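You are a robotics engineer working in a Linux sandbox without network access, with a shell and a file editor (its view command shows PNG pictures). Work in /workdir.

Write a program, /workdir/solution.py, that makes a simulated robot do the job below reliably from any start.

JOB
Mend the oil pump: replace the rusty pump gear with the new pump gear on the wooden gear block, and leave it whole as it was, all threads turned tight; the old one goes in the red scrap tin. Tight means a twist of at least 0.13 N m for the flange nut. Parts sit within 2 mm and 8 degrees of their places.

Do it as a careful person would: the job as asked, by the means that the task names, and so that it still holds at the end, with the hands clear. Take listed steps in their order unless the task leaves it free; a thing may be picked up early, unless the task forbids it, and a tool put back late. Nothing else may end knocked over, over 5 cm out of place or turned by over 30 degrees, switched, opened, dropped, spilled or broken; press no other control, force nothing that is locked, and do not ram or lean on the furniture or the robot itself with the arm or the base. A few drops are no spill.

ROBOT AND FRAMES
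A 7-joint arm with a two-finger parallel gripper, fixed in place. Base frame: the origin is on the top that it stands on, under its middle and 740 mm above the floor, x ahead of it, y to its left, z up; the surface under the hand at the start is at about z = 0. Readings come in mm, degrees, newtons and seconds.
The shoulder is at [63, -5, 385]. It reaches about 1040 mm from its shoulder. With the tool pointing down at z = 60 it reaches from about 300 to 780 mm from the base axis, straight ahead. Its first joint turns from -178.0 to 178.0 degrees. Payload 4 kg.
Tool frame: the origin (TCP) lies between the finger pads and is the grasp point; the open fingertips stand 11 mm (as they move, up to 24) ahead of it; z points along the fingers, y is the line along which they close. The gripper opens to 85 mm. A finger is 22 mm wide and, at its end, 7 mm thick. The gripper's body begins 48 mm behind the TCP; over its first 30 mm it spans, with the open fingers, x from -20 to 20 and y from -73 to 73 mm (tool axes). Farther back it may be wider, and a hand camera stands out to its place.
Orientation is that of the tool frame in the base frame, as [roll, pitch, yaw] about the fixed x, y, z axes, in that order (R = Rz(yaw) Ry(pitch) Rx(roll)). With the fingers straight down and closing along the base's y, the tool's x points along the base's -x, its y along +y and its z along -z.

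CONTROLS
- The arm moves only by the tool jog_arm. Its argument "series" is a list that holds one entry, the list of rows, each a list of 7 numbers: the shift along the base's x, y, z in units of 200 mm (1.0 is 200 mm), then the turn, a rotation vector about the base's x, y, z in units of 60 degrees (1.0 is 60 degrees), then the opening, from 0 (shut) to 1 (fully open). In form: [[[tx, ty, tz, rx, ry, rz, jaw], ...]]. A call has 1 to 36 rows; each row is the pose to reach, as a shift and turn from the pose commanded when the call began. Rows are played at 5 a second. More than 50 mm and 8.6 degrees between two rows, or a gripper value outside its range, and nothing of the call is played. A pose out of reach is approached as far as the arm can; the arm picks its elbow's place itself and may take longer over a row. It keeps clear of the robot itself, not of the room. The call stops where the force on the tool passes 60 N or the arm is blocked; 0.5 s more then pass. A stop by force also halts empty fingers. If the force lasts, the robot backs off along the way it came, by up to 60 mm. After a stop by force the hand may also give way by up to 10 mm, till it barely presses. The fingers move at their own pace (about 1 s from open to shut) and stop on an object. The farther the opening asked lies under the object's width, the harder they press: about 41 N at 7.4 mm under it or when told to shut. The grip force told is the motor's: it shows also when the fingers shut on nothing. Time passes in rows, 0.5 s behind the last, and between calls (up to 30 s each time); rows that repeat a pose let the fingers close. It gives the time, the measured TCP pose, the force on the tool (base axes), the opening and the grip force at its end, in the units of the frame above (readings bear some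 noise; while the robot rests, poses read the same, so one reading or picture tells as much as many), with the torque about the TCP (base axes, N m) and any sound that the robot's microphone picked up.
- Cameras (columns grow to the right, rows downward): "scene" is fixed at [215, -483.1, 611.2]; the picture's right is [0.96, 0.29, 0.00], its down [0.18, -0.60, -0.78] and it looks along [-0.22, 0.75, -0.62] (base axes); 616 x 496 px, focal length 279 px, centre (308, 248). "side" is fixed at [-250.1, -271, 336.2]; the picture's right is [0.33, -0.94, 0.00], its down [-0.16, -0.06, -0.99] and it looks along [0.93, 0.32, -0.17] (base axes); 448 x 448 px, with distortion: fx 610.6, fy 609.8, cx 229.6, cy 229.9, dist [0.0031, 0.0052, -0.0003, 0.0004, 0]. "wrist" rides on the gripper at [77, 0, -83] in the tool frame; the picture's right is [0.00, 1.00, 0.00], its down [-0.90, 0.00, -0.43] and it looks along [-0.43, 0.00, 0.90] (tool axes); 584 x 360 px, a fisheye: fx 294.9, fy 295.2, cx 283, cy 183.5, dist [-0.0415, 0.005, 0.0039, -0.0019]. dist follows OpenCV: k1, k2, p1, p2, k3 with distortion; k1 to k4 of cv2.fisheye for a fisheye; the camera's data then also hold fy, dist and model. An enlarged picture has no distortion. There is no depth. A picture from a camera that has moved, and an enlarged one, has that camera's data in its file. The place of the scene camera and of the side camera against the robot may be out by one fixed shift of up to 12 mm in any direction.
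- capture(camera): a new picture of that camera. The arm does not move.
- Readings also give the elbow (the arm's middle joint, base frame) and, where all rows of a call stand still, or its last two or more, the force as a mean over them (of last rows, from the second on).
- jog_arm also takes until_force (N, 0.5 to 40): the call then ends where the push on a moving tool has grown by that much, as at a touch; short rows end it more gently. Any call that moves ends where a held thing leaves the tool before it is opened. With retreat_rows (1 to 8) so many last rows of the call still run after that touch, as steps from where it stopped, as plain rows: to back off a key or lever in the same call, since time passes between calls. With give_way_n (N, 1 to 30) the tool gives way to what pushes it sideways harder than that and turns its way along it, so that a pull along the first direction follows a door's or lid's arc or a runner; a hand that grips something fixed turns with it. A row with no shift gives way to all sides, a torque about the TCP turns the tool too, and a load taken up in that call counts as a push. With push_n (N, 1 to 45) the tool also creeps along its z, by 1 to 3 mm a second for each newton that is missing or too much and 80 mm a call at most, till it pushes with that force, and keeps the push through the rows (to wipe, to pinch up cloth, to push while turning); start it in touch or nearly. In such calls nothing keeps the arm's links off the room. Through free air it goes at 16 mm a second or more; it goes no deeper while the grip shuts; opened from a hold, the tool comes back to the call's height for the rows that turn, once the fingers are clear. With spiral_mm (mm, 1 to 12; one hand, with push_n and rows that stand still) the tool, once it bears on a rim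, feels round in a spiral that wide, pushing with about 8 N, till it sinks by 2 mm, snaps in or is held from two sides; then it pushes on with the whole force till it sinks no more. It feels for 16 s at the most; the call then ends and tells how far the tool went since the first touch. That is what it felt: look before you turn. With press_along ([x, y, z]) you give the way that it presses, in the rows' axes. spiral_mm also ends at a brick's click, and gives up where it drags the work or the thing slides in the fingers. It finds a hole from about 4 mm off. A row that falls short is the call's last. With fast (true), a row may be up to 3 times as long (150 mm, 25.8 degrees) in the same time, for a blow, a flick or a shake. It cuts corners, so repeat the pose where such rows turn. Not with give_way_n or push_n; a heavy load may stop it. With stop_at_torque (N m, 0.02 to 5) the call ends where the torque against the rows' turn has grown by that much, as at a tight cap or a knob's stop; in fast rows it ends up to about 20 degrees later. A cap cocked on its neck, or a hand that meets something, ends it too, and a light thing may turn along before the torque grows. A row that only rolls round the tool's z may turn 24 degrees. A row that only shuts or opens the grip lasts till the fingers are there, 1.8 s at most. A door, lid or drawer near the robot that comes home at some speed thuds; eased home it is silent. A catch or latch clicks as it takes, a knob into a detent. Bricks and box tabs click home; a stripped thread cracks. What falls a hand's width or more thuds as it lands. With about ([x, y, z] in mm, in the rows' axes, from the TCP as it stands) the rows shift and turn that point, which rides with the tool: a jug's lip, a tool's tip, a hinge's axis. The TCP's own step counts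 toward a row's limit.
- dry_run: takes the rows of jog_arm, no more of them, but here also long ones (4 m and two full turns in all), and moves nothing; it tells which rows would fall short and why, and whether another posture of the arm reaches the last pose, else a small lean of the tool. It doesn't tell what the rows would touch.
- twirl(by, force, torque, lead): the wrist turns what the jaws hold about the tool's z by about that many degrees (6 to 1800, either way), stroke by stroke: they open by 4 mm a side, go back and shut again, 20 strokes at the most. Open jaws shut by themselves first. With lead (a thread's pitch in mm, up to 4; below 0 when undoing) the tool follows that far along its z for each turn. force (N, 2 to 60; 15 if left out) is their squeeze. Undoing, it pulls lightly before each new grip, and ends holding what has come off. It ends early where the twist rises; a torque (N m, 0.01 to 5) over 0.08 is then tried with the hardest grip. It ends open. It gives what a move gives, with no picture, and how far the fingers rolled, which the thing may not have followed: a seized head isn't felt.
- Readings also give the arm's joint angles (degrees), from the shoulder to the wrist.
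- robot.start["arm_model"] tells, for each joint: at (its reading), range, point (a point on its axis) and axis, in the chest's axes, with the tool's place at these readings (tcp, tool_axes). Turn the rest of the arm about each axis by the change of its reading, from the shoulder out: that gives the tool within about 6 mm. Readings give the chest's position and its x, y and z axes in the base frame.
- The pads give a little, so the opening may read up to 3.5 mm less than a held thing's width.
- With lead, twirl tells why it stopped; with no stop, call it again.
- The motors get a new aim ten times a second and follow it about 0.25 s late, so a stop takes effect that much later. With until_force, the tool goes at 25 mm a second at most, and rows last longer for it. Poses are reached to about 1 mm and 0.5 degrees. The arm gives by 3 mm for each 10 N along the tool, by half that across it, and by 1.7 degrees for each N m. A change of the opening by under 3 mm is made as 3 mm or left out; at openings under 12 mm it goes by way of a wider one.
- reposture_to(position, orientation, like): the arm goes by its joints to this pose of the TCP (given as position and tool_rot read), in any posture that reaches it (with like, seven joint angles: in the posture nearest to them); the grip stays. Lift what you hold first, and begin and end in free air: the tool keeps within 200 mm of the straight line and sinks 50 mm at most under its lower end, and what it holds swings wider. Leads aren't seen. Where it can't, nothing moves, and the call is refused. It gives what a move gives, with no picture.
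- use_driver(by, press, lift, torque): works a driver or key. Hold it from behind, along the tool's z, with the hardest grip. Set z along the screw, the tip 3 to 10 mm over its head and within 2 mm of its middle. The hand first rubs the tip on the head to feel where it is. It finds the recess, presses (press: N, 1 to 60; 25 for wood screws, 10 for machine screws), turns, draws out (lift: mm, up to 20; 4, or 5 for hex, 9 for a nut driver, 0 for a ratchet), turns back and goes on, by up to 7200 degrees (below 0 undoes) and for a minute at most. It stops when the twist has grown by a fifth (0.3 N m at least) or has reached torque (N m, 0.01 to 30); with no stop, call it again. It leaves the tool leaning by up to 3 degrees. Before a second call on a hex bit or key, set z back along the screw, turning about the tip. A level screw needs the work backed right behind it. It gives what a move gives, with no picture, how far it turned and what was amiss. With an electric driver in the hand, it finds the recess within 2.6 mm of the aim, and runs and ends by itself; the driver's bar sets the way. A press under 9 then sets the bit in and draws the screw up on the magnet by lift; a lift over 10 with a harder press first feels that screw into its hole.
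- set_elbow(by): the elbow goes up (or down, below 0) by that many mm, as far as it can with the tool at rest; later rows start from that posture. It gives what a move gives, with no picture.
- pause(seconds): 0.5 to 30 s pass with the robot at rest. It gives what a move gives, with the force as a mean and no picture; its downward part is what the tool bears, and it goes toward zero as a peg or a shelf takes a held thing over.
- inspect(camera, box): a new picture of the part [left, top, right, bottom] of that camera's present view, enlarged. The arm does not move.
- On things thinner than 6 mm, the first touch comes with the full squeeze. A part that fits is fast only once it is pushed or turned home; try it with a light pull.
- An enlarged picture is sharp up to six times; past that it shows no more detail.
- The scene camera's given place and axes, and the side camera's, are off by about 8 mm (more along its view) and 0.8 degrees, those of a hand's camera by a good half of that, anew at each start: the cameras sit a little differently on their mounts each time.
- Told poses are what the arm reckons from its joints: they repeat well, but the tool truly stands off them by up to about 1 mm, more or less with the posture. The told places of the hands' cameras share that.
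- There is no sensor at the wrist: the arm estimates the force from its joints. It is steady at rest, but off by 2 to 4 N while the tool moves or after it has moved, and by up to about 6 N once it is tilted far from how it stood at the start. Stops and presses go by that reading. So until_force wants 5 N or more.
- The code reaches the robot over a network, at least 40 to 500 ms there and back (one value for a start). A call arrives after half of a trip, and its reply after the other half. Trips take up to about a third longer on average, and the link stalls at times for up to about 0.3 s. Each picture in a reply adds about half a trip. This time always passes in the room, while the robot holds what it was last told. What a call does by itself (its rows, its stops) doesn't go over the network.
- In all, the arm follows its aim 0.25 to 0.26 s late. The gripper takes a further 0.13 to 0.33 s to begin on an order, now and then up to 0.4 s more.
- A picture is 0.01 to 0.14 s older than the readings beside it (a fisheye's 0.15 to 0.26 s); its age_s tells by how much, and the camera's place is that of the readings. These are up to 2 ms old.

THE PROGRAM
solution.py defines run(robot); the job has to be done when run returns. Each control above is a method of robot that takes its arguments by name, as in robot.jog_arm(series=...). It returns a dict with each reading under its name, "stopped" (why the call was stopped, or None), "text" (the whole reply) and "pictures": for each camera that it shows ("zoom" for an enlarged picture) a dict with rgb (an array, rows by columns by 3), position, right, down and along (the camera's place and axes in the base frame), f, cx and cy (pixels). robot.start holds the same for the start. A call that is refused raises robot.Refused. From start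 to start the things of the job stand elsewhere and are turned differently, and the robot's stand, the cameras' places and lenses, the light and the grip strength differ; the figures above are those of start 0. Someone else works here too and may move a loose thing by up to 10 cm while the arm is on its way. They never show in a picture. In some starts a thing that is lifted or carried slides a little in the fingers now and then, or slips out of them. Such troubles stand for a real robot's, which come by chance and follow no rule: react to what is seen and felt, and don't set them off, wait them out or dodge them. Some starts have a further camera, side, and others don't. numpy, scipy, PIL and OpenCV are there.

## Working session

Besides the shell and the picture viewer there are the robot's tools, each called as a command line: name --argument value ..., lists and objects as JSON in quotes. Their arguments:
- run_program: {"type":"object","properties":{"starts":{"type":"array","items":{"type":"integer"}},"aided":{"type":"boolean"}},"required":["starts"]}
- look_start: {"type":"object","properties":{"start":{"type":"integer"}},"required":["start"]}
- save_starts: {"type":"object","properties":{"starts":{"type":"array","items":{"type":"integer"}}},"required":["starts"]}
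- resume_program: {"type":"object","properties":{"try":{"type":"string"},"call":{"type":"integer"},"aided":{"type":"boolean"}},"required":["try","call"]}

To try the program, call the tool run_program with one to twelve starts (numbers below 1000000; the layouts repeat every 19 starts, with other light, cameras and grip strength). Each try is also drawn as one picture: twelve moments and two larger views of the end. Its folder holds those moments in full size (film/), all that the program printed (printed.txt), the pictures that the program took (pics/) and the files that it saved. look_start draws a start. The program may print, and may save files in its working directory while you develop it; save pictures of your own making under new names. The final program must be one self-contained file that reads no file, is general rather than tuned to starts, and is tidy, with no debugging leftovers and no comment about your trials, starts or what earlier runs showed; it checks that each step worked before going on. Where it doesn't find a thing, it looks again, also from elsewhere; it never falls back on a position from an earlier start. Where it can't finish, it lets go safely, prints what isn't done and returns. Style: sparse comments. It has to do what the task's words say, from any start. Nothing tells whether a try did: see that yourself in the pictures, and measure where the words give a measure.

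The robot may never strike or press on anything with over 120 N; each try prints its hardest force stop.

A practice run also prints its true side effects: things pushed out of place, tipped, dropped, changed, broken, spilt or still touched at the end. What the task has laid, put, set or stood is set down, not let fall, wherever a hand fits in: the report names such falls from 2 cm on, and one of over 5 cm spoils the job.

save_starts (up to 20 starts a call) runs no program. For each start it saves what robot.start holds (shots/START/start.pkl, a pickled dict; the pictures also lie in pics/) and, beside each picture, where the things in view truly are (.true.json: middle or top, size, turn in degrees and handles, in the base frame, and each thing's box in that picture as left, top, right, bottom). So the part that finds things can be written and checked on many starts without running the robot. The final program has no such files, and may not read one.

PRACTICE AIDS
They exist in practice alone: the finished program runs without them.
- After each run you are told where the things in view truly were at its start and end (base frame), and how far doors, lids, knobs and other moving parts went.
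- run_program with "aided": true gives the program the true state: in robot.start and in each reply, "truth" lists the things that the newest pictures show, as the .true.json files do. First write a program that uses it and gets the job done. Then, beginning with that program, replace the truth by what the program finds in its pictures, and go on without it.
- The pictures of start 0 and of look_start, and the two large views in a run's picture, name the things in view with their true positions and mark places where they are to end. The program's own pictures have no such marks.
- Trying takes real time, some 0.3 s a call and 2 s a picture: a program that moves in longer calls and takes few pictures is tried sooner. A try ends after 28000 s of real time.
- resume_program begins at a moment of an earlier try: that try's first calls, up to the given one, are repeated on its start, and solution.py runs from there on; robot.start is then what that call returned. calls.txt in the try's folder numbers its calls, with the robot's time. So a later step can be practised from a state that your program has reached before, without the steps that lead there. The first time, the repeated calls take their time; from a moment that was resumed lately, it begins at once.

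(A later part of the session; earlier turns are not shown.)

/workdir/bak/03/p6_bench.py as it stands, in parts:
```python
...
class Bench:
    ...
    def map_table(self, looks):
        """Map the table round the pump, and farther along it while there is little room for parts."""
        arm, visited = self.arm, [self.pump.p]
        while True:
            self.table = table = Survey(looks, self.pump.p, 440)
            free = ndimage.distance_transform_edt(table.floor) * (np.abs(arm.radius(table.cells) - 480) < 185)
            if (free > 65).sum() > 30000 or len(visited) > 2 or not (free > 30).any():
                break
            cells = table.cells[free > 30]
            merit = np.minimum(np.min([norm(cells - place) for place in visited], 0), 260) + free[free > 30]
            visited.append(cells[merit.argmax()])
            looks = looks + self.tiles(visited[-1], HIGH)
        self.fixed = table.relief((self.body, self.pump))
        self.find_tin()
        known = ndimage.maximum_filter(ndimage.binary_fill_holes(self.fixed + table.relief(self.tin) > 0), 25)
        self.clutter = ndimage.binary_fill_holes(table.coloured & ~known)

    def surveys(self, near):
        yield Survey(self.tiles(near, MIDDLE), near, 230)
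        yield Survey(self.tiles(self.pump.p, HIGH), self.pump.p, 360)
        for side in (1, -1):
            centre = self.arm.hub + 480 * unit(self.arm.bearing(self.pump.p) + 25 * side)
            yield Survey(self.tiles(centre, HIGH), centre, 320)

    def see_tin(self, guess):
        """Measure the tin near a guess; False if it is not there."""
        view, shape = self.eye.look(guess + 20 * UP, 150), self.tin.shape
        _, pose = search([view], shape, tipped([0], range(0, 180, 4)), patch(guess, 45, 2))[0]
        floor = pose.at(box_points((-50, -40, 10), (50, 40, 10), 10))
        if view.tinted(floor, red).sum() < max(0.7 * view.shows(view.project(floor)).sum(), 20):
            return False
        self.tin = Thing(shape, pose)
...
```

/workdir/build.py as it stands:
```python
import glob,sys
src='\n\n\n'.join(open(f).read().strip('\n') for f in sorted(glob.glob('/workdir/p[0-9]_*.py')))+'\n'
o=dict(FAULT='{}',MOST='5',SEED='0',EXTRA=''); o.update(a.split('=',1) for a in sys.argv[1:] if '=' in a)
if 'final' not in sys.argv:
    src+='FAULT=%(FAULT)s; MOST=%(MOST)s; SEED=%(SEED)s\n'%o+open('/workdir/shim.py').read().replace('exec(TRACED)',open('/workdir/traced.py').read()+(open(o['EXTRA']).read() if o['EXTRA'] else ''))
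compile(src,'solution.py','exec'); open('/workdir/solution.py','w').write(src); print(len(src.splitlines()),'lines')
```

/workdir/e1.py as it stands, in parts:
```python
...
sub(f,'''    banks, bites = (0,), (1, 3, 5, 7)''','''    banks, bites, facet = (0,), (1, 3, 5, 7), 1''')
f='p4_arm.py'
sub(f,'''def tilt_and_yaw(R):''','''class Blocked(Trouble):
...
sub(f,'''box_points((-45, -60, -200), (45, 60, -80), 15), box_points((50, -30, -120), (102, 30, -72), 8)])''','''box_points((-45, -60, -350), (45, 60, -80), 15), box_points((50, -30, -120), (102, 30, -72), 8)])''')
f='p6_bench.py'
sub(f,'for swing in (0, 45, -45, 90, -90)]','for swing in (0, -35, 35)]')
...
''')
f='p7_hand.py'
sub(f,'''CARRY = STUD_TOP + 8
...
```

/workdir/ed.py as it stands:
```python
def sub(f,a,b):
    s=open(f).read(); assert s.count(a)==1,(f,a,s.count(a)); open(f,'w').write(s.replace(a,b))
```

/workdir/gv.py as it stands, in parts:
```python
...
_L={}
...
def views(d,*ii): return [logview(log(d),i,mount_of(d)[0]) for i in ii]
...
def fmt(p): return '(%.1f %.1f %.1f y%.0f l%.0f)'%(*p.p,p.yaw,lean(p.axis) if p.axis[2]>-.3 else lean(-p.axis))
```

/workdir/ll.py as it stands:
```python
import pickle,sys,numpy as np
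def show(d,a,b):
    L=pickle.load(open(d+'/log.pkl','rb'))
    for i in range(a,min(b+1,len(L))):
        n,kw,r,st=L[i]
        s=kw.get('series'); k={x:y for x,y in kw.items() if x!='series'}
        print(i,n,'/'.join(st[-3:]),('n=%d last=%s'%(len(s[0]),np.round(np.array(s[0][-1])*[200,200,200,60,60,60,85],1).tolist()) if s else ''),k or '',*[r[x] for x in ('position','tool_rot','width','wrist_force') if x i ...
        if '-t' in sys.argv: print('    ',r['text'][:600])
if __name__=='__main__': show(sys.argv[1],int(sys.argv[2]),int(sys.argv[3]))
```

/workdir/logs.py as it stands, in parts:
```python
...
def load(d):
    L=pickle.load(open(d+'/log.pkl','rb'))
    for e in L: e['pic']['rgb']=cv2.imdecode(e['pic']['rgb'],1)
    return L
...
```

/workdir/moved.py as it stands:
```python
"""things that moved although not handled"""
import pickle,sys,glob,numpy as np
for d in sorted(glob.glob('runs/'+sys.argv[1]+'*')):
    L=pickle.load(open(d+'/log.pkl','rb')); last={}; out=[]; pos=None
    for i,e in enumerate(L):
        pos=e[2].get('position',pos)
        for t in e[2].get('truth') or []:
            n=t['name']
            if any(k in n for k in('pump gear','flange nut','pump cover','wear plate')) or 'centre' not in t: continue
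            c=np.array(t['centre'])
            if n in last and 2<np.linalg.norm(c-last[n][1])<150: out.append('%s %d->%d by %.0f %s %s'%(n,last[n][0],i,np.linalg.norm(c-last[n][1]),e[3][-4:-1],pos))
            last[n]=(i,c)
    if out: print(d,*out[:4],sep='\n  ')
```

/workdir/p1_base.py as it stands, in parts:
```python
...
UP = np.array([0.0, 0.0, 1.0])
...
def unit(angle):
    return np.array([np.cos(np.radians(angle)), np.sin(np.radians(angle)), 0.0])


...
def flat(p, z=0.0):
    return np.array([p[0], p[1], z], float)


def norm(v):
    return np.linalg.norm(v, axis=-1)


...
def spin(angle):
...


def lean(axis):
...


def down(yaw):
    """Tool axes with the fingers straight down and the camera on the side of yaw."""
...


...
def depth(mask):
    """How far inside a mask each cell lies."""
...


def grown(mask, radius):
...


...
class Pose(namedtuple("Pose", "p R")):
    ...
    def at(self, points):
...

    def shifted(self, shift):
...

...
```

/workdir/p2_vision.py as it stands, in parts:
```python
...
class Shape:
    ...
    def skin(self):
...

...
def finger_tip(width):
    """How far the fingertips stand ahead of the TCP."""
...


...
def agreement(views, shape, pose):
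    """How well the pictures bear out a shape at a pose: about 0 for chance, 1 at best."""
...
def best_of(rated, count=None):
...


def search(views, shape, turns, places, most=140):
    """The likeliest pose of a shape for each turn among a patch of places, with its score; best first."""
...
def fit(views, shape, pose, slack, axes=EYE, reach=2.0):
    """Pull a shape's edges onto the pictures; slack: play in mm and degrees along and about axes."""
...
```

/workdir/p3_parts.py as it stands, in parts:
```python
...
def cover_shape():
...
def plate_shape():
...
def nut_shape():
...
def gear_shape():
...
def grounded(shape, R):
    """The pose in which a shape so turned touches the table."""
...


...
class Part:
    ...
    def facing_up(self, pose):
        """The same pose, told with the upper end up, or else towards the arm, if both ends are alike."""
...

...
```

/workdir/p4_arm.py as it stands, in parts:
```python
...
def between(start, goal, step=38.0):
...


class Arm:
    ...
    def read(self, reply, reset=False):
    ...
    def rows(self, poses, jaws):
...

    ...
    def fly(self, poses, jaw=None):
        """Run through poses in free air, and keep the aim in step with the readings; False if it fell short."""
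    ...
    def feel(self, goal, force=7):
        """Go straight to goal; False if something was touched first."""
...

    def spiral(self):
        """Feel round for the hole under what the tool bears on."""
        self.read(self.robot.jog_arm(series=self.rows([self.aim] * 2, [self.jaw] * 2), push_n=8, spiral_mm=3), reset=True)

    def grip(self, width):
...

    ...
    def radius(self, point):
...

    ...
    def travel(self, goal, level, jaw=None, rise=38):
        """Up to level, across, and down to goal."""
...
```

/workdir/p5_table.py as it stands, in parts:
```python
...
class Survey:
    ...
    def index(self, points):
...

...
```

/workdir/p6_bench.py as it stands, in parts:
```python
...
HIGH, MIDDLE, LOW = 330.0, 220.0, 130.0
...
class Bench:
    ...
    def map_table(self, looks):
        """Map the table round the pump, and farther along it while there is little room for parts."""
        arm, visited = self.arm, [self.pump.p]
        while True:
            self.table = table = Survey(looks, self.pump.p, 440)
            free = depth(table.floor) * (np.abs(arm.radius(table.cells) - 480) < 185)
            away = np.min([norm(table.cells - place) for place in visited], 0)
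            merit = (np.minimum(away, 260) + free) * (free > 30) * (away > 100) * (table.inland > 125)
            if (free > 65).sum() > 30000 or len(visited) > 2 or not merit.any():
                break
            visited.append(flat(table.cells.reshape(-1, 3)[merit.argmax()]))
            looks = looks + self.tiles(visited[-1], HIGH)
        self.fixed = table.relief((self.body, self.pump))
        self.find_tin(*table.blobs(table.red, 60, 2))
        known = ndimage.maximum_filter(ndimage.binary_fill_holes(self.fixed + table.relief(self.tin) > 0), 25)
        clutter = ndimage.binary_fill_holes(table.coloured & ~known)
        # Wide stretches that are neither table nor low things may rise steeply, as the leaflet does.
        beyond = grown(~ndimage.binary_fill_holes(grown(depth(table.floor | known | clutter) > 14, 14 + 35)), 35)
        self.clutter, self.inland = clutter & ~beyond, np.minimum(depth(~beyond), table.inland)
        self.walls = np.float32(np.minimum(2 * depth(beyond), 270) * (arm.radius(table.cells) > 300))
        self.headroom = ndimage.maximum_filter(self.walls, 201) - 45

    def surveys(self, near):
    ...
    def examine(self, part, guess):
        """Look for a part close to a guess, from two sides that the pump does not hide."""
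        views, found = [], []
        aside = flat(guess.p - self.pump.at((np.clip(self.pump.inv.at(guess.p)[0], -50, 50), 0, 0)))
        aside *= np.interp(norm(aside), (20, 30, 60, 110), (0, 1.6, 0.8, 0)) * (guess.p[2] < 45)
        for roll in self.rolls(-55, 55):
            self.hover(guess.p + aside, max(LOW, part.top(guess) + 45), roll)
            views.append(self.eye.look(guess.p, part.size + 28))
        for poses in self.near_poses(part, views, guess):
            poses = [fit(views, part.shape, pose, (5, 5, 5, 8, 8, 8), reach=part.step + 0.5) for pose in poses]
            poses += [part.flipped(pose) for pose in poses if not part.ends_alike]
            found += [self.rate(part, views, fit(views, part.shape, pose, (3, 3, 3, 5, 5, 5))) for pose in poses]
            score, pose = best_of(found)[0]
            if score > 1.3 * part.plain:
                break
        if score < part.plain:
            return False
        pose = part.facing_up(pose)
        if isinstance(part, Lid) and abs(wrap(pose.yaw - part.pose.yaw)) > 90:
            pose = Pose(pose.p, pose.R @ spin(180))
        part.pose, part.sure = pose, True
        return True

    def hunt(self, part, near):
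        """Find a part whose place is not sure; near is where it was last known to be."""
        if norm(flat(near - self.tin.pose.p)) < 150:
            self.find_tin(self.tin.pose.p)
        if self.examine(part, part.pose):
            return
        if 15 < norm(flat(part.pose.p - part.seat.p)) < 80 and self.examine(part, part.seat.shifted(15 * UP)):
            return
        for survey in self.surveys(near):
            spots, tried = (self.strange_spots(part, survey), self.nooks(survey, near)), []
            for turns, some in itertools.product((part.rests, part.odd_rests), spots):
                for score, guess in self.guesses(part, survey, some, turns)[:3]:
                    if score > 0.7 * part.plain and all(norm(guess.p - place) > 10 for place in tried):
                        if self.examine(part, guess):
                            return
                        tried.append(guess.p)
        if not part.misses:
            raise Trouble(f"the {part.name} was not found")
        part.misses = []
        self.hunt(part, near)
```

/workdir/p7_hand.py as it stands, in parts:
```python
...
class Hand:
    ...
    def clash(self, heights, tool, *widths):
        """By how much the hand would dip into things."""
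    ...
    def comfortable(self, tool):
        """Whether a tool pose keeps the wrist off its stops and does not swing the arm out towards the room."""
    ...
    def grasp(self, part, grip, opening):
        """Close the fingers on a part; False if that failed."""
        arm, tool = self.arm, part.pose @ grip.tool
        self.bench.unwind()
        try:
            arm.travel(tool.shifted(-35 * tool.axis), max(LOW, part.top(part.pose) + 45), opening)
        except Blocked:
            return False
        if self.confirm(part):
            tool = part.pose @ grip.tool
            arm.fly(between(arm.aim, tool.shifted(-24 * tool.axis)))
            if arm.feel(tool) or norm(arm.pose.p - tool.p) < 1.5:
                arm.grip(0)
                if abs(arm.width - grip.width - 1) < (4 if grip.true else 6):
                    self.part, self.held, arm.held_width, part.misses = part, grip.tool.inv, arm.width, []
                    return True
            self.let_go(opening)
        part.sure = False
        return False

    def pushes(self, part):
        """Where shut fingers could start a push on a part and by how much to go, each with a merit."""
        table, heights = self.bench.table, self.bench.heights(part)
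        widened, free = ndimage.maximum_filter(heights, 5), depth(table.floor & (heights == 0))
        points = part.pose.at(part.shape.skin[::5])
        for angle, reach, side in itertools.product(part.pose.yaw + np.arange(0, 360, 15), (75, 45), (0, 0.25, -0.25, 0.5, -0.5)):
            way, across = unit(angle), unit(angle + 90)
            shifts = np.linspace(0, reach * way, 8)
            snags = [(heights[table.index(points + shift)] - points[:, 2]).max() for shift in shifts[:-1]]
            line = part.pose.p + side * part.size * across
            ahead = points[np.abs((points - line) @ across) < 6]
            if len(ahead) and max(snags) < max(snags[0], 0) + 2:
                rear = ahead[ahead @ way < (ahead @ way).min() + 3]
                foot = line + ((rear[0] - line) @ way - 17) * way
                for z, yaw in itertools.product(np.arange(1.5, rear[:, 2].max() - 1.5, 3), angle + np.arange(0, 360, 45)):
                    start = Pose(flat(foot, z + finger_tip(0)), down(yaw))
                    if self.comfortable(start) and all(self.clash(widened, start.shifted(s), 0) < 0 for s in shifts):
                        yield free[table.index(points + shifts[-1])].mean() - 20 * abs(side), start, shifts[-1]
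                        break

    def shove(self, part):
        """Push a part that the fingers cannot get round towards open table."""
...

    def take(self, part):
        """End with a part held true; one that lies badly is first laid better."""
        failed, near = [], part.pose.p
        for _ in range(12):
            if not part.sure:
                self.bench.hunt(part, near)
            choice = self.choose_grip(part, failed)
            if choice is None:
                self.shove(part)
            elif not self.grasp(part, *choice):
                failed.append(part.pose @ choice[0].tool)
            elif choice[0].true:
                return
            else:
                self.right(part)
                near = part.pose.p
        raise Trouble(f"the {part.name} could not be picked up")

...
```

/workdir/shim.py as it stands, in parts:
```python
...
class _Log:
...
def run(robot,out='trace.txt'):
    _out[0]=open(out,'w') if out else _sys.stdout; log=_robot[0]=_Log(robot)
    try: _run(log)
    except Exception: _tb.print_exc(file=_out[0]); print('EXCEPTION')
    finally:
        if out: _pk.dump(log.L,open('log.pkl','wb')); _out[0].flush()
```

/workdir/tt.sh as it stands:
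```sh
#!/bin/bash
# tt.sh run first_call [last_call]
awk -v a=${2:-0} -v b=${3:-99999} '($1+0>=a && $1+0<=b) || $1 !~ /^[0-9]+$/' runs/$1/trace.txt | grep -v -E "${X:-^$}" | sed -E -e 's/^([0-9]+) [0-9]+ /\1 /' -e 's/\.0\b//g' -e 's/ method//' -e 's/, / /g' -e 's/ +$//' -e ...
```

```bash
cd /workdir && cat > resume.py <<'EOF'

class _Hybrid:
    """logged replies up to a call, the live robot from there"""
    def __init__(s,live):
        s.live=live; s.Refused=live.Refused; t=live.start.get('time')
        best=None
        for d,c in RESUME:
            L=_pk.load(open('/workdir/runs/%s/log.pkl'%d,'rb'))
            a=L[c][2]; same=all(np.allclose(a[k],live.start[k],atol=1.5) for k in ('position','chest position') if k in a and k in live.start)
            if a.get('pictures') and live.start.get('pictures'):
                k=list(a['pictures'])[0]; same=k in live.start['pictures'] and np.allclose(a['pictures'][k]['position'],live.start['pictures'][k]['position'],atol=1.5)
            if same or len(RESUME)==1: best=L,c
        s.L,s.stop=best; s.i=0; s.start=s.un(s.L[0][2])
    def un(s,r):
        r=dict(r)
        if r.get('pictures'): r['pictures']={k:dict(v,rgb=cv2.imdecode(v['rgb'],1)) for k,v in r['pictures'].items()}
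        return r
    def __getattr__(s,name):
        def _f(**kw):
            global MOST
            if s.i>=s.stop:
                MOST=LATER
                return getattr(s.live,name)(**kw)
            if name=='dry_run' and s.L[s.i+1][0]!='dry_run': return {}
            s.i+=1
            while name!='dry_run' and s.L[s.i][0]=='dry_run': s.i+=1
            assert s.L[s.i][0]==name,(s.i,name,s.L[s.i][0])
            return s.un(s.L[s.i][2])
        return _f
EOF
python - <<'EOF'
from ed import sub
sub('build.py',"EXTRA='')","EXTRA='',RESUME='[]',LATER='0')")
sub('build.py',"SEED=%(SEED)s\\n'%o","SEED=%(SEED)s; RESUME=%(RESUME)s; LATER=%(LATER)s\\n'%o")
sub('build.py',"open('/workdir/traced.py').read()+","open('/workdir/traced.py').read()+open('/workdir/resume.py').read()+")
sub('shim.py',"log=_robot[0]=_Log(robot)","log=_robot[0]=_Log(_Hybrid(robot) if RESUME else robot)")
f='p7_hand.py'
s=open(f).read()
a=s.index('    def pushes(self, part):'); b=s.index('    def take(self, part):')
s=s[:a]+'''    def drags(self, part):
        """Where shut fingers could press on a part and by how much to draw it, each with a merit."""
        table, heights, arm = self.bench.table, self.bench.heights(part), self.arm
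        widened = ndimage.maximum_filter(heights, 3)
        free = np.minimum(depth(table.floor & (heights == 0)), 45) + np.minimum(190 - np.abs(arm.radius(table.cells) - 480), 0)
        points, starts = part.pose.at(part.shape.skin[::5]), []
        for spot, yaw in itertools.product(part.pose.at(part.anchors), part.pose.yaw + np.arange(0, 360, 45)):
            under = points[(np.abs((points - spot) @ down(yaw))[:, :2] < (11, 7)).all(1)]
            start = Pose(flat(spot, under[:, 2].max(initial=0) + finger_tip(0)), down(yaw))
            if len(under) and self.comfortable(start):
                starts.append(start)
        for angle, reach in itertools.product(part.pose.yaw + np.arange(0, 360, 15), (90, 50)):
            shifts = np.linspace(0, reach * unit(angle), 8)
            snags = [(heights[table.index(points + shift)] - points[:, 2]).max() for shift in shifts]
            if max(snags) < max(snags[0], 0) + 2:
                # A part follows best when it is drawn by a point in line with its middle.
                offsets = [abs((start.p - part.pose.p) @ unit(angle + 90)) for start in starts]
                for offset, start in sorted(zip(offsets, starts), key=lambda item: item[0]):
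                    if self.comfortable(start.shifted(shifts[-1])) and all(self.clash(widened, start.shifted(s), 0) < 0 for s in shifts):
                        yield free[table.index(points + shifts[-1])].mean() - 0.3 * offset, start, shifts[-1]
                        break

    def drag(self, part):
        """Draw a part that the fingers cannot get round towards open table."""
        arm, drags = self.arm, best_of(self.drags(part))
        part.sure = False
        if not drags:
            part.misses.append(part.pose.p)
            return
        _, start, shift = drags[0]
        arm.travel(Pose(flat(start.p, LOW), start.R), LOW, 0)
        if arm.feel(start.shifted(10 * UP)) and not arm.feel(start.shifted(-5 * UP), 6):
            arm.wipe(shift)
            part.pose = part.pose.shifted(flat(arm.aim.p - start.p))
        arm.fly(between(arm.aim, Pose(flat(arm.aim.p, LOW), start.R)))

'''+s[b:]
s=s.replace('self.shove(part)','self.drag(part)')
open(f,'w').write(s)
sub('p4_arm.py','''    def spiral(self):
        """Feel round for the hole under what the tool bears on."""
        self.read(self.robot.jog_arm(series=self.rows([self.aim] * 2, [self.jaw] * 2), push_n=8, spiral_mm=3), reset=True)
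''','''    def press(self, poses, **guards):
        self.read(self.robot.jog_arm(series=self.rows(poses, [self.jaw] * len(poses)), **guards), reset=True)

    def spiral(self):
        """Feel round for the hole under what the tool bears on."""
        self.press([self.aim] * 2, push_n=8, spiral_mm=3)

    def wipe(self, shift):
        """Go sideways while bearing on what is under the tool."""
        self.press([self.aim] * 2 + between(self.aim, self.aim.shifted(shift), 5), push_n=10)
''')
sub('traced.py',"'shove'","'drag'")
EOF
python build.py 'FAULT={"Nut":0.15,"Lid":0.15,"Gear":0.15}' MOST=1 SEED=3 'RESUME=[("029_start75",264)]'
```

```text
1875 lines
```

resume_program --try "029_start75" --call 264 --aided true

```text
start 75: the program ran to its end; ended at 928 s after 151 calls; force stops 0; side effects: none; picture: runs/030_start75/film.png
truly, at the start (base frame, mm): pump gear middle [297.0, 55.0, 28.0], turned 136.0 degrees; brass wear plate middle [270.0, 190.0, 55.0], turned 0.0 degrees; pump cover middle [270.0, 190.0, 69.0], turned 0.0 degrees; flange nut middle [214.0, 190.0, 82.0], turned 0.0 degrees; flange nut middle [326.0, 190.0, 82.0], turned 0.0 degrees; scrap top [435.0, 290.0, 4.0], turned 0.0 degrees; oil pump leaflet middle [238.0, 458.0, 133.0], turned 1.0 degrees; ribbed wooden rest middle [60.0, 225.0, 8.0], turned 0.0 degrees; red scrap tin middle [435.0, 290.0, 18.0], turned 0.0 degrees
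truly, at the end (base frame, mm): pump gear middle [288.0, 190.0, 42.0], turned 19.0 degrees; brass wear plate middle [270.0, 190.0, 55.0], turned 0.0 degrees; pump cover middle [270.0, 190.0, 69.0], turned 0.0 degrees; flange nut middle [214.0, 190.0, 82.0], turned 151.0 degrees; flange nut middle [326.0, 190.0, 82.0], turned 161.0 degrees; rusty pump gear middle [435.0, 290.0, 32.0], turned 16.0 degrees; scrap top [435.0, 290.0, 4.0], turned 0.0 degrees; oil pump leaflet middle [238.0, 458.0, 133.0], turned 1.0 degrees; ribbed wooden rest middle [60.0, 225.0, 8.0], turned 0.0 degrees; wooden gear block middle [440.0, 160.0, 13.0], turned 0.0 degrees; red scrap tin middle [435.0, 290.0, 18.0], turned 0.0 degrees; black lock washer middle [560.0, 225.0, 19.0], turned 143.0 degrees; distance sleeve middle [560.0, 140.0, 15.0], turned 110.0 degrees
The pump is mended.
```

```bash
cd /workdir && W=190 ./tt.sh 030_start75 260 310; python ll.py runs/030_start75 265 272
```

```text
260  tiles [269.6 189.1 47.9] 220.00
260  guesses 5 36 0.86 P(280.7 119.3 7.2 y8.3 l11) 0.00 P(479.5 159.9 24.9 y-0.4 l13) 0.00 P(73.2 210.4 25.2 y89.3 l1) 0.86
264  examine P(280.7 119.3 7.2 y8.3 l11) True P(280.2 120.4 8.5 y8.5 l11) true(281 121 9 y8 l11) 0.85
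264  choose_grip None
264  drag wear plate
267  ! touch  [280.1 120.6 36.9] w0.0
269  hunt wear plate [269.6 189.1 47.9]
273  examine P(326.2 102.6 8.5 y8.5 l11) True P(304 110.6 2.2 y-0.4 l2) true(305 111 3 y0 l0) 0.83
273  choose_grip None
273  drag wear plate
276  ! touch  [303.7 110.6 28.6] w0.0
278  hunt wear plate [269.6 189.1 47.9]
282  examine P(303.9 60.8 2.2 y-0.4 l2) True P(304.5 66.4 2.4 y5.1 l1) true(305 67 3 y5 l0) 0.82
283  choose_grip T(304.4 66.2 20.7 y5 l1) True w56 o71
285  confirm True P(304.1 66.9 2.5 y5.1 l1) true(305 67 3 y5 l0) 0.81
288  insert P(269.8 189.1 54.5 y-0.1 l0) 46.00 1.50
290  check_hold [0.3 0 18.8] lean 0.85 yaw 0.21 0.72 0.72 0.72
292  ! touch  [268.9 189.3 72.8] w56.0
298 examine P(269.8 189.1 54.5 y-0.1 l0) True P(269.7 189.1 54.5 y0.1 l1) true(270 190 55 y0 l0) 0.79
298 transfer pump cover
299  choose_grip T(389.8 -20.9 23.8 y-0 l0) True w56 o71
301  confirm True P(390.1 -21.2 -0 y-0.4 l0) true(391 -21 11 y0 l0) 0.78
304  insert P(269.8 189.1 57 y-0.1 l0) 41.00 1.50
306  check_hold [0 0.1 24.2] lean 0.07 yaw 0.01 0.71 0.71 0.71
308  ! touch  [269.7 189.5 81.8] w56.0
265 jog_arm travel/fly/play n=4 last=[-49.8, 29.3, -0.1, 0.0, 0.0, -20.2, 0.0]  [280.7, 120.3, 130.4] [179.9, 0.0, 53.5] 1.3 [-1.5, -0.5, 2.7]  
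266 jog_arm drag/feel/play n=6 last=[-0.1, 0.0, -83.6, 0.0, 0.0, -0.0, 0.0] {'until_force': 7} [280.1, 120.5, 46.1] [180.0, 0.0, 53.5] 0.0 [-0.1, 1.0, 3.2]  
267 jog_arm drag/feel/play n=1 last=[0.0, 0.0, -15.0, -0.0, 0.0, 0.0, 0.0] {'until_force': 6} [280.1, 120.6, 36.9] [180.0, 0.0, 53.5] 0.0 [-1.9, -1.5, 2.3] stopped in row 1: the force on the tool changed by as much as was asked; the commanded pos 
268 jog_arm drag/wipe/press n=12 last=[46.5, -18.4, 0.0, 0.0, 0.0, 0.0, 0.0] {'push_n': 10} [326.2, 102.6, 28.4] [-179.9, 0.1, 53.5] 0.0 [-4.4, -1.9, 3.4]  
269 jog_arm drag/fly/play n=4 last=[0.0, 0.0, 101.6, 0.0, -0.1, -0.0, 0.0]  [326.9, 101.5, 128.6] [179.9, 0.0, 53.5] 0.0 [-2.4, 0.2, 1.6]  
270 jog_arm travel/fly/play n=4 last=[9.3, -30.1, 0.4, 0.0, 0.0, 16.2, 85.0]  [335.7, 71.9, 129.3] [179.9, -0.2, 69.9] 74.9 [-1.6, -1.6, 1.0]  
271 inspect examine/look/zoom  {'camera': 'wrist', 'box': [124, 0, 383, 259]}  
272 jog_arm travel/fly/play n=15 last=[0.0, 0.1, 0.2, 0.0, 0.1, -110.1, 85.0]  [336.2, 71.9, 129.6] [-179.8, -0.1, -40.3] 85.1 [-2.1, 0.3, 1.7]  
```

```bash
cd /workdir && python - <<'EOF'
from ed import sub
f='p6_bench.py'
sub(f,'''        clutter = ndimage.binary_fill_holes(table.coloured & ~known)
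        # Wide stretches that are neither table nor low things may rise steeply, as the leaflet does.
        beyond = grown(~ndimage.binary_fill_holes(grown(depth(table.floor | known | clutter) > 14, 14 + 35)), 35)
        self.clutter, self.inland = clutter & ~beyond, np.minimum(depth(~beyond), table.inland)
        self.walls = np.float32(np.minimum(2 * depth(beyond), 270) * (arm.radius(table.cells) > 300))
        self.headroom = ndimage.maximum_filter(self.walls, 201) - 45
''','''        self.clutter = ndimage.binary_fill_holes(table.coloured & ~known)
        self.low = table.floor | known | self.clutter
        self.raise_walls()

    def raise_walls(self):
        """Wide stretches that are neither table nor low things may rise steeply, as the leaflet does."""
        beyond = grown(~ndimage.binary_fill_holes(grown(depth(self.low) > 14, 14 + 35)), 35)
        self.clutter, self.inland = self.clutter & ~beyond, np.minimum(depth(~beyond), self.table.inland)
        self.walls = np.float32(np.minimum(2 * depth(beyond), 270) * (self.arm.radius(self.table.cells) > 300))
        self.headroom = ndimage.maximum_filter(self.walls, 201) - 45

    def extend_map(self, survey):
        cells = self.table.index(survey.cells[survey.floor])
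        self.low[cells] |= ~self.table.seen[cells]
        self.raise_walls()
''')
sub(f,'''        for survey in self.surveys(near):
            spots, tried =''','''        for survey in self.surveys(near):
            self.extend_map(survey)
            spots, tried =''')
sub(f,'''        pose = part.facing_up(pose)
        if isinstance''','''        pose = part.facing_up(pose)
        level = grounded(part.shape, spin(pose.yaw)).shifted(flat(pose.p))
        if lean(pose.axis) < 6 and norm(level.p - pose.p) < 3:
            level = fit(views, part.shape, level, (3, 3, 0.05, 0.01, 0.01, 5))
            if agreement(views, part.shape, level) > 0.87 * score:
                pose = level
        if isinstance''')
sub('p7_hand.py','''if abs(arm.width - grip.width - 1) < (4 if grip.true else 6):''','''if arm.width > 2 and abs(arm.width - grip.width - 1) < (4 if grip.true else 6):''')
EOF
cat > t36.py <<'EOF'
"""flat snap: for examines of upright parts on the table, error with and without"""
from gv import *
import glob
S={'wear plate':plate_shape(),'pump cover':cover_shape(),'new gear':gear_shape(),'flange nut':nut_shape()}
for f in sorted(glob.glob('runs/02[5-9]_*/trace.txt')):
    d=f.split('/')[1]; part=None
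    for line in open(f):
        m=re.search(r'hunt (wear plate|pump cover|new gear|flange nut)',line)
        if m: part=m[1]
        m=re.match(r'(\d+) \d+ +examine P\(.*?\) True P\((\S+) (\S+) (\S+) y(\S+) l(\d+)\) true\((\S+) (\S+) (\S+) y(\S+) l(\d+)\) (\S+)',line)
        if m and part in('wear plate','pump cover') and float(m[4])<9 and int(m[6])<8:
            i=int(m[1]); V=views(d,i-2,i); sh=S[part]
            lv=grounded(sh,spin(float(m[5]))).shifted((float(m[2]),float(m[3]),0)); lv=fit(V,sh,lv,(3,3,.05,.01,.01,5))
            print(d,i,part,'was',m[2],m[3],m[4],'l'+m[6],m[12],'| true',m[7],m[8],m[9],'l'+m[11],'| level',fmt(lv),'%.2f'%agreement(V,sh,lv),flush=True)
    _L.clear()
EOF
sed -i 's/^    _L.clear()/    import gv; gv._L.clear()/' t36.py; timeout 550 python t36.py 2>&1 | awk '!s[$1 int($6/8)]++' | head -30
```

```text
025_start46 158 pump cover was 371.6 50.1 -0.6 l0 0.81 | true 372 51 11 l0 | level (371.7 50.0 -0.1 y-0 l0) 0.81
027_start59 251 wear plate was 693.5 186.0 2.1 l1 0.83 | true 693 186 3 l0 | level (693.6 186.1 2.5 y45 l0) 0.83
027_start60 158 pump cover was 329.4 291.1 -0.0 l1 0.84 | true 330 291 11 l0 | level (329.6 291.0 -0.0 y51 l0) 0.84
027_start60 279 wear plate was 13.2 474.1 2.7 l1 0.82 | true 13 474 3 l180 | level (13.2 474.1 2.5 y14 l0) 0.81
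027_start64 170 wear plate was 151.3 557.9 2.4 l0 0.81 | true 151 558 3 l0 | level (151.3 557.9 2.5 y84 l0) 0.81
028_start67 158 pump cover was 261.7 218.4 -0.4 l1 0.82 | true 262 219 11 l0 | level (261.9 218.2 -0.1 y42 l0) 0.82
028_start68 191 pump cover was 360.3 5.4 -0.1 l0 0.75 | true 361 5 11 l0 | level (360.3 5.5 -0.0 y2 l0) 0.75
028_start71 155 wear plate was 418.3 -100.3 2.0 l1 0.82 | true 419 -100 3 l0 | level (418.4 -100.3 2.4 y-0 l0) 0.82
028_start73 236 pump cover was 374.6 335.9 -0.5 l1 0.80 | true 375 336 11 l0 | level (374.4 335.9 -0.1 y77 l0) 0.80
028_start73 370 pump cover was 359.1 369.1 -0.0 l1 0.75 | true 359 369 11 l0 | level (358.9 369.2 -0.0 y44 l0) 0.75
029_start73 190 pump cover was 345.4 296.5 1.0 l3 0.82 | true 345 297 12 l2 | level (344.6 296.7 0.1 y-105 l0) 0.81
029_start75 273 wear plate was 218.9 109.2 2.7 l0 0.78 | true 219 109 3 l0 | level (218.8 109.1 2.5 y-3 l0) 0.78
029_start75 282 wear plate was 195.3 104.2 2.2 l0 0.79 | true 196 105 3 l0 | level (195.5 104.3 2.5 y-9 l0) 0.79
029_start75 324 wear plate was 178.1 93.4 3.1 l1 0.78 | true 178 93 3 l0 | level (177.7 93.2 2.5 y1 l0) 0.78
029_start76 213 wear plate was 494.3 314.0 4.0 l3 0.83 | true 494 314 3 l0 | level (494.0 314.2 2.5 y61 l0) 0.82
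029_start76 225 wear plate was 517.1 305.4 3.1 l1 0.84 | true 517 305 3 l0 | level (517.1 305.5 2.5 y62 l0) 0.83
029_start76 262 wear plate was 536.2 327.4 3.2 l2 0.83 | true 536 327 3 l0 | level (536.1 327.5 2.5 y58 l0) 0.83
029_start76 498 wear plate was 535.9 327.2 3.2 l2 0.83 | true 536 327 3 l0 | level (535.8 327.4 2.5 y58 l0) 0.83
029_start78 170 wear plate was 357.4 237.6 2.3 l0 0.84 | true 357 237 3 l0 | level (357.5 237.6 2.5 y-15 l0) 0.84
```

```bash
cd /workdir && sed -i 's/level) > 0.87 \* score/level) > 0.94 * score/' p6_bench.py && python build.py 'FAULT={"Nut":0.15,"Lid":0.15,"Gear":0.15}' MOST=1 SEED=3 'RESUME=[("029_start76",155)]'
```

```text
1890 lines
```

resume_program --try "029_start76" --call 155 --aided true

```text
start 76: the program ran to its end; ended at 952 s after 225 calls; force stops 0; side effects: none; picture: runs/031_start76/film.png
truly, at the start (base frame, mm): pump gear middle [325.0, 103.0, 28.0], turned 9.0 degrees; brass wear plate middle [474.0, 134.0, 55.0], turned -135.0 degrees; pump cover middle [474.0, 134.0, 69.0], turned -135.0 degrees; flange nut middle [513.0, 174.0, 82.0], turned -135.0 degrees; flange nut middle [434.0, 95.0, 82.0], turned -135.0 degrees; scrap top [512.0, 3.0, 4.0], turned -141.0 degrees; wooden gear block middle [332.0, 35.0, 13.0], turned -135.0 degrees; ribbed wooden rest middle [647.0, 258.0, 8.0], turned -135.0 degrees; red scrap tin middle [512.0, 3.0, 18.0], turned -141.0 degrees; distance sleeve middle [233.0, -35.0, 15.0], turned -25.0 degrees
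truly, at the end (base frame, mm): pump gear middle [461.0, 122.0, 42.0], turned 26.0 degrees; brass wear plate middle [473.0, 134.0, 55.0], turned -134.0 degrees; pump cover middle [473.0, 134.0, 69.0], turned -135.0 degrees; flange nut middle [513.0, 174.0, 82.0], turned 15.0 degrees; flange nut middle [434.0, 95.0, 82.0], turned 49.0 degrees; rusty pump gear middle [512.0, 4.0, 32.0], turned -135.0 degrees; scrap top [512.0, 3.0, 4.0], turned -141.0 degrees; wooden gear block middle [332.0, 35.0, 13.0], turned -135.0 degrees; red scrap tin middle [512.0, 3.0, 18.0], turned -141.0 degrees; black lock washer middle [293.0, -96.0, 19.0], turned 8.0 degrees; distance sleeve middle [233.0, -35.0, 15.0], turned -25.0 degrees; oil pump leaflet middle [617.0, -171.0, 133.0], turned -136.0 degrees; ribbed wooden rest middle [649.0, 279.0, 8.0], turned -150.0 degrees; needle bearing middle [233.0, -156.0, 22.0], turned -124.0 degrees; yellow-ringed gear middle [173.0, -95.0, 18.0], turned -36.0 degrees; left gear board middle [233.0, -156.0, 9.0], turned -135.0 degrees
The pump is mended.
```

```bash
cd /workdir && python moved.py 031; W=190 ./tt.sh 031_start76 150 260
```

```text
runs/031_start76
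  ribbed wooden rest 166->167 by 21 ['take', 'drag', 'wipe'] [493.7, 332.8, 32.3]
151  hunt wear plate [488.8 258.5 2.8]
155  examine P(488.8 258.5 2.8 y25 l0) True P(495.5 242.3 11.5 y32.3 l21) true(496 242 12 y-148 l20) 0.89
155  choose_grip None
155  drag wear plate
159  hunt wear plate [488.8 258.5 2.8]
163  examine P(495.5 242.3 11.5 y32.3 l21) True P(495.5 242.8 11.6 y32.3 l21) true(496 243 12 y-148 l20) 0.89
163  choose_grip None
163  drag wear plate
166  ! touch  [495.2 243.2 42] w0.0
168  hunt wear plate [488.8 258.5 2.8]
172  examine P(493.7 332.7 11.6 y32.3 l21) True P(496.2 324.7 6 y16.8 l6) true(497 325 6 y-163 l5) 0.84
173  choose_grip T(495.3 326.2 24.3 y17 l6) True w56 o71
175  confirm True P(496.5 325.1 5.7 y16.6 l5) true(497 325 6 y-163 l5) 0.85
180  ! the held thing left the tool  [493.3 326.6 84] w21.5
180  set_down raised Slipped()
180  lose wear plate
182  hunt wear plate [494.1 325.3 5.8]
186  examine P(494.1 325.3 5.8 y16.3 l5) True P(495.4 323.5 5.9 y17.1 l6) true(496 323 6 y-163 l5) 0.86
187  choose_grip T(494.4 325.2 24.1 y17 l6) True w56 o71
189  confirm True P(495.9 323.8 5.7 y17 l6) true(496 323 6 y-163 l5) 0.86
196  ! touch  [483.1 323.9 27.1] w56.0
198  set_down P(483.2 324.3 2.5 y15 l0) 9 -> True
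200 read_gears P(485.9 147 42 y9.1 l0) 0.72 -0.02 P(460.5 121.6 42 y27.1 l0) 0.60 0.80 0.72 0.60
200 transfer rusty gear
201  choose_grip T(460.5 121.6 79.3 y9 l0) True w13 o28
203  confirm True P(460.6 121.8 42 y27.2 l0) true(461 122 42 y-117 l0) 0.61
208  see_tin True P(511.2 4.3 0 y40 l0)
211  ! touch  [511.5 4.8 73.5] w12.8
213  set_down P(511.2 4.3 32 y10.5 l0) -> True
213 transfer new gear
213  hunt new gear [324.5 102.8 27.9]
217  examine P(324.5 102.8 27.9 y9 l2) True P(325.1 103.1 28 y9.5 l0) true(325 103 28 y9 l0) 0.49
218  choose_grip T(325.1 103.1 65.3 y27 l0) True w13 o28
220  confirm True P(324.9 103.2 28.1 y9.5 l0) true(325 103 28 y9 l0) 0.50
223  insert P(460.5 121.6 42 y26.9 l0) 44 2
225  check_hold [0.6 -0.3 36.7] lean 0.57 yaw 18.22 0.49 0.47 0.47
227  ! touch  [460.3 121.2 78.9] w12.8
231 read_gears P(485.9 147 42 y9.2 l0) 0.72 -0.01 P(460.5 121.6 42 y26.4 l0) 0.66 -0.01 0.72 0.66
231 transfer wear plate
232  choose_grip T(483.2 324.3 20.8 y15 l0) True w56 o71
234  confirm True P(482.4 324 2.9 y15.3 l0) true(483 324 6 y-165 l4) 0.79
237  insert P(473.2 134.3 54.5 y45 l0) 46.00 1.50
239  check_hold [1.2 0 15.9] lean 0.87 yaw 0.32 0.78 0.75 0.75
241  ! touch  [472.2 133.9 72.2] w56.5
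243  check_hold [1.2 -0.1 15.7] lean 0.75 yaw 0.40 0.79 0.78 0.78
245  ! touch  [472.8 132.9 71.9] w56.5
246  ! None  [472.8 132.7 69.6] w56.0 went [-0.1 -0.3 -2])]
247  ! touch  [472.7 132.7 69.5] w56.5
253 examine P(473.2 134.3 54.5 y45 l0) True P(472.9 134.1 54.5 y45.7 l1) true(473 134 55 y-134 l0) 0.79
253 transfer pump cover
254  choose_grip T(323.2 234.3 23.8 y45 l0) True w56 o71
256  confirm True P(322.6 233.9 -0.3 y45.2 l0) true(323 234 11 y-135 l0) 0.86
259  insert P(473.2 134.3 57 y45 l0) 41.00 1.50
260  ! the held thing left the tool  [322.7 233.9 80.9] w10.8
260  insert raised Slipped()
260  lose pump cover
```

```bash
cd /workdir && mkdir -p bak/08 && cp p[0-9]_*.py shim.py traced.py resume.py build.py bak/08/ && python build.py 'FAULT={"Nut":0.1,"Lid":0.25,"Gear":0.15}' MOST=1 SEED=4
```

```text
1890 lines
```

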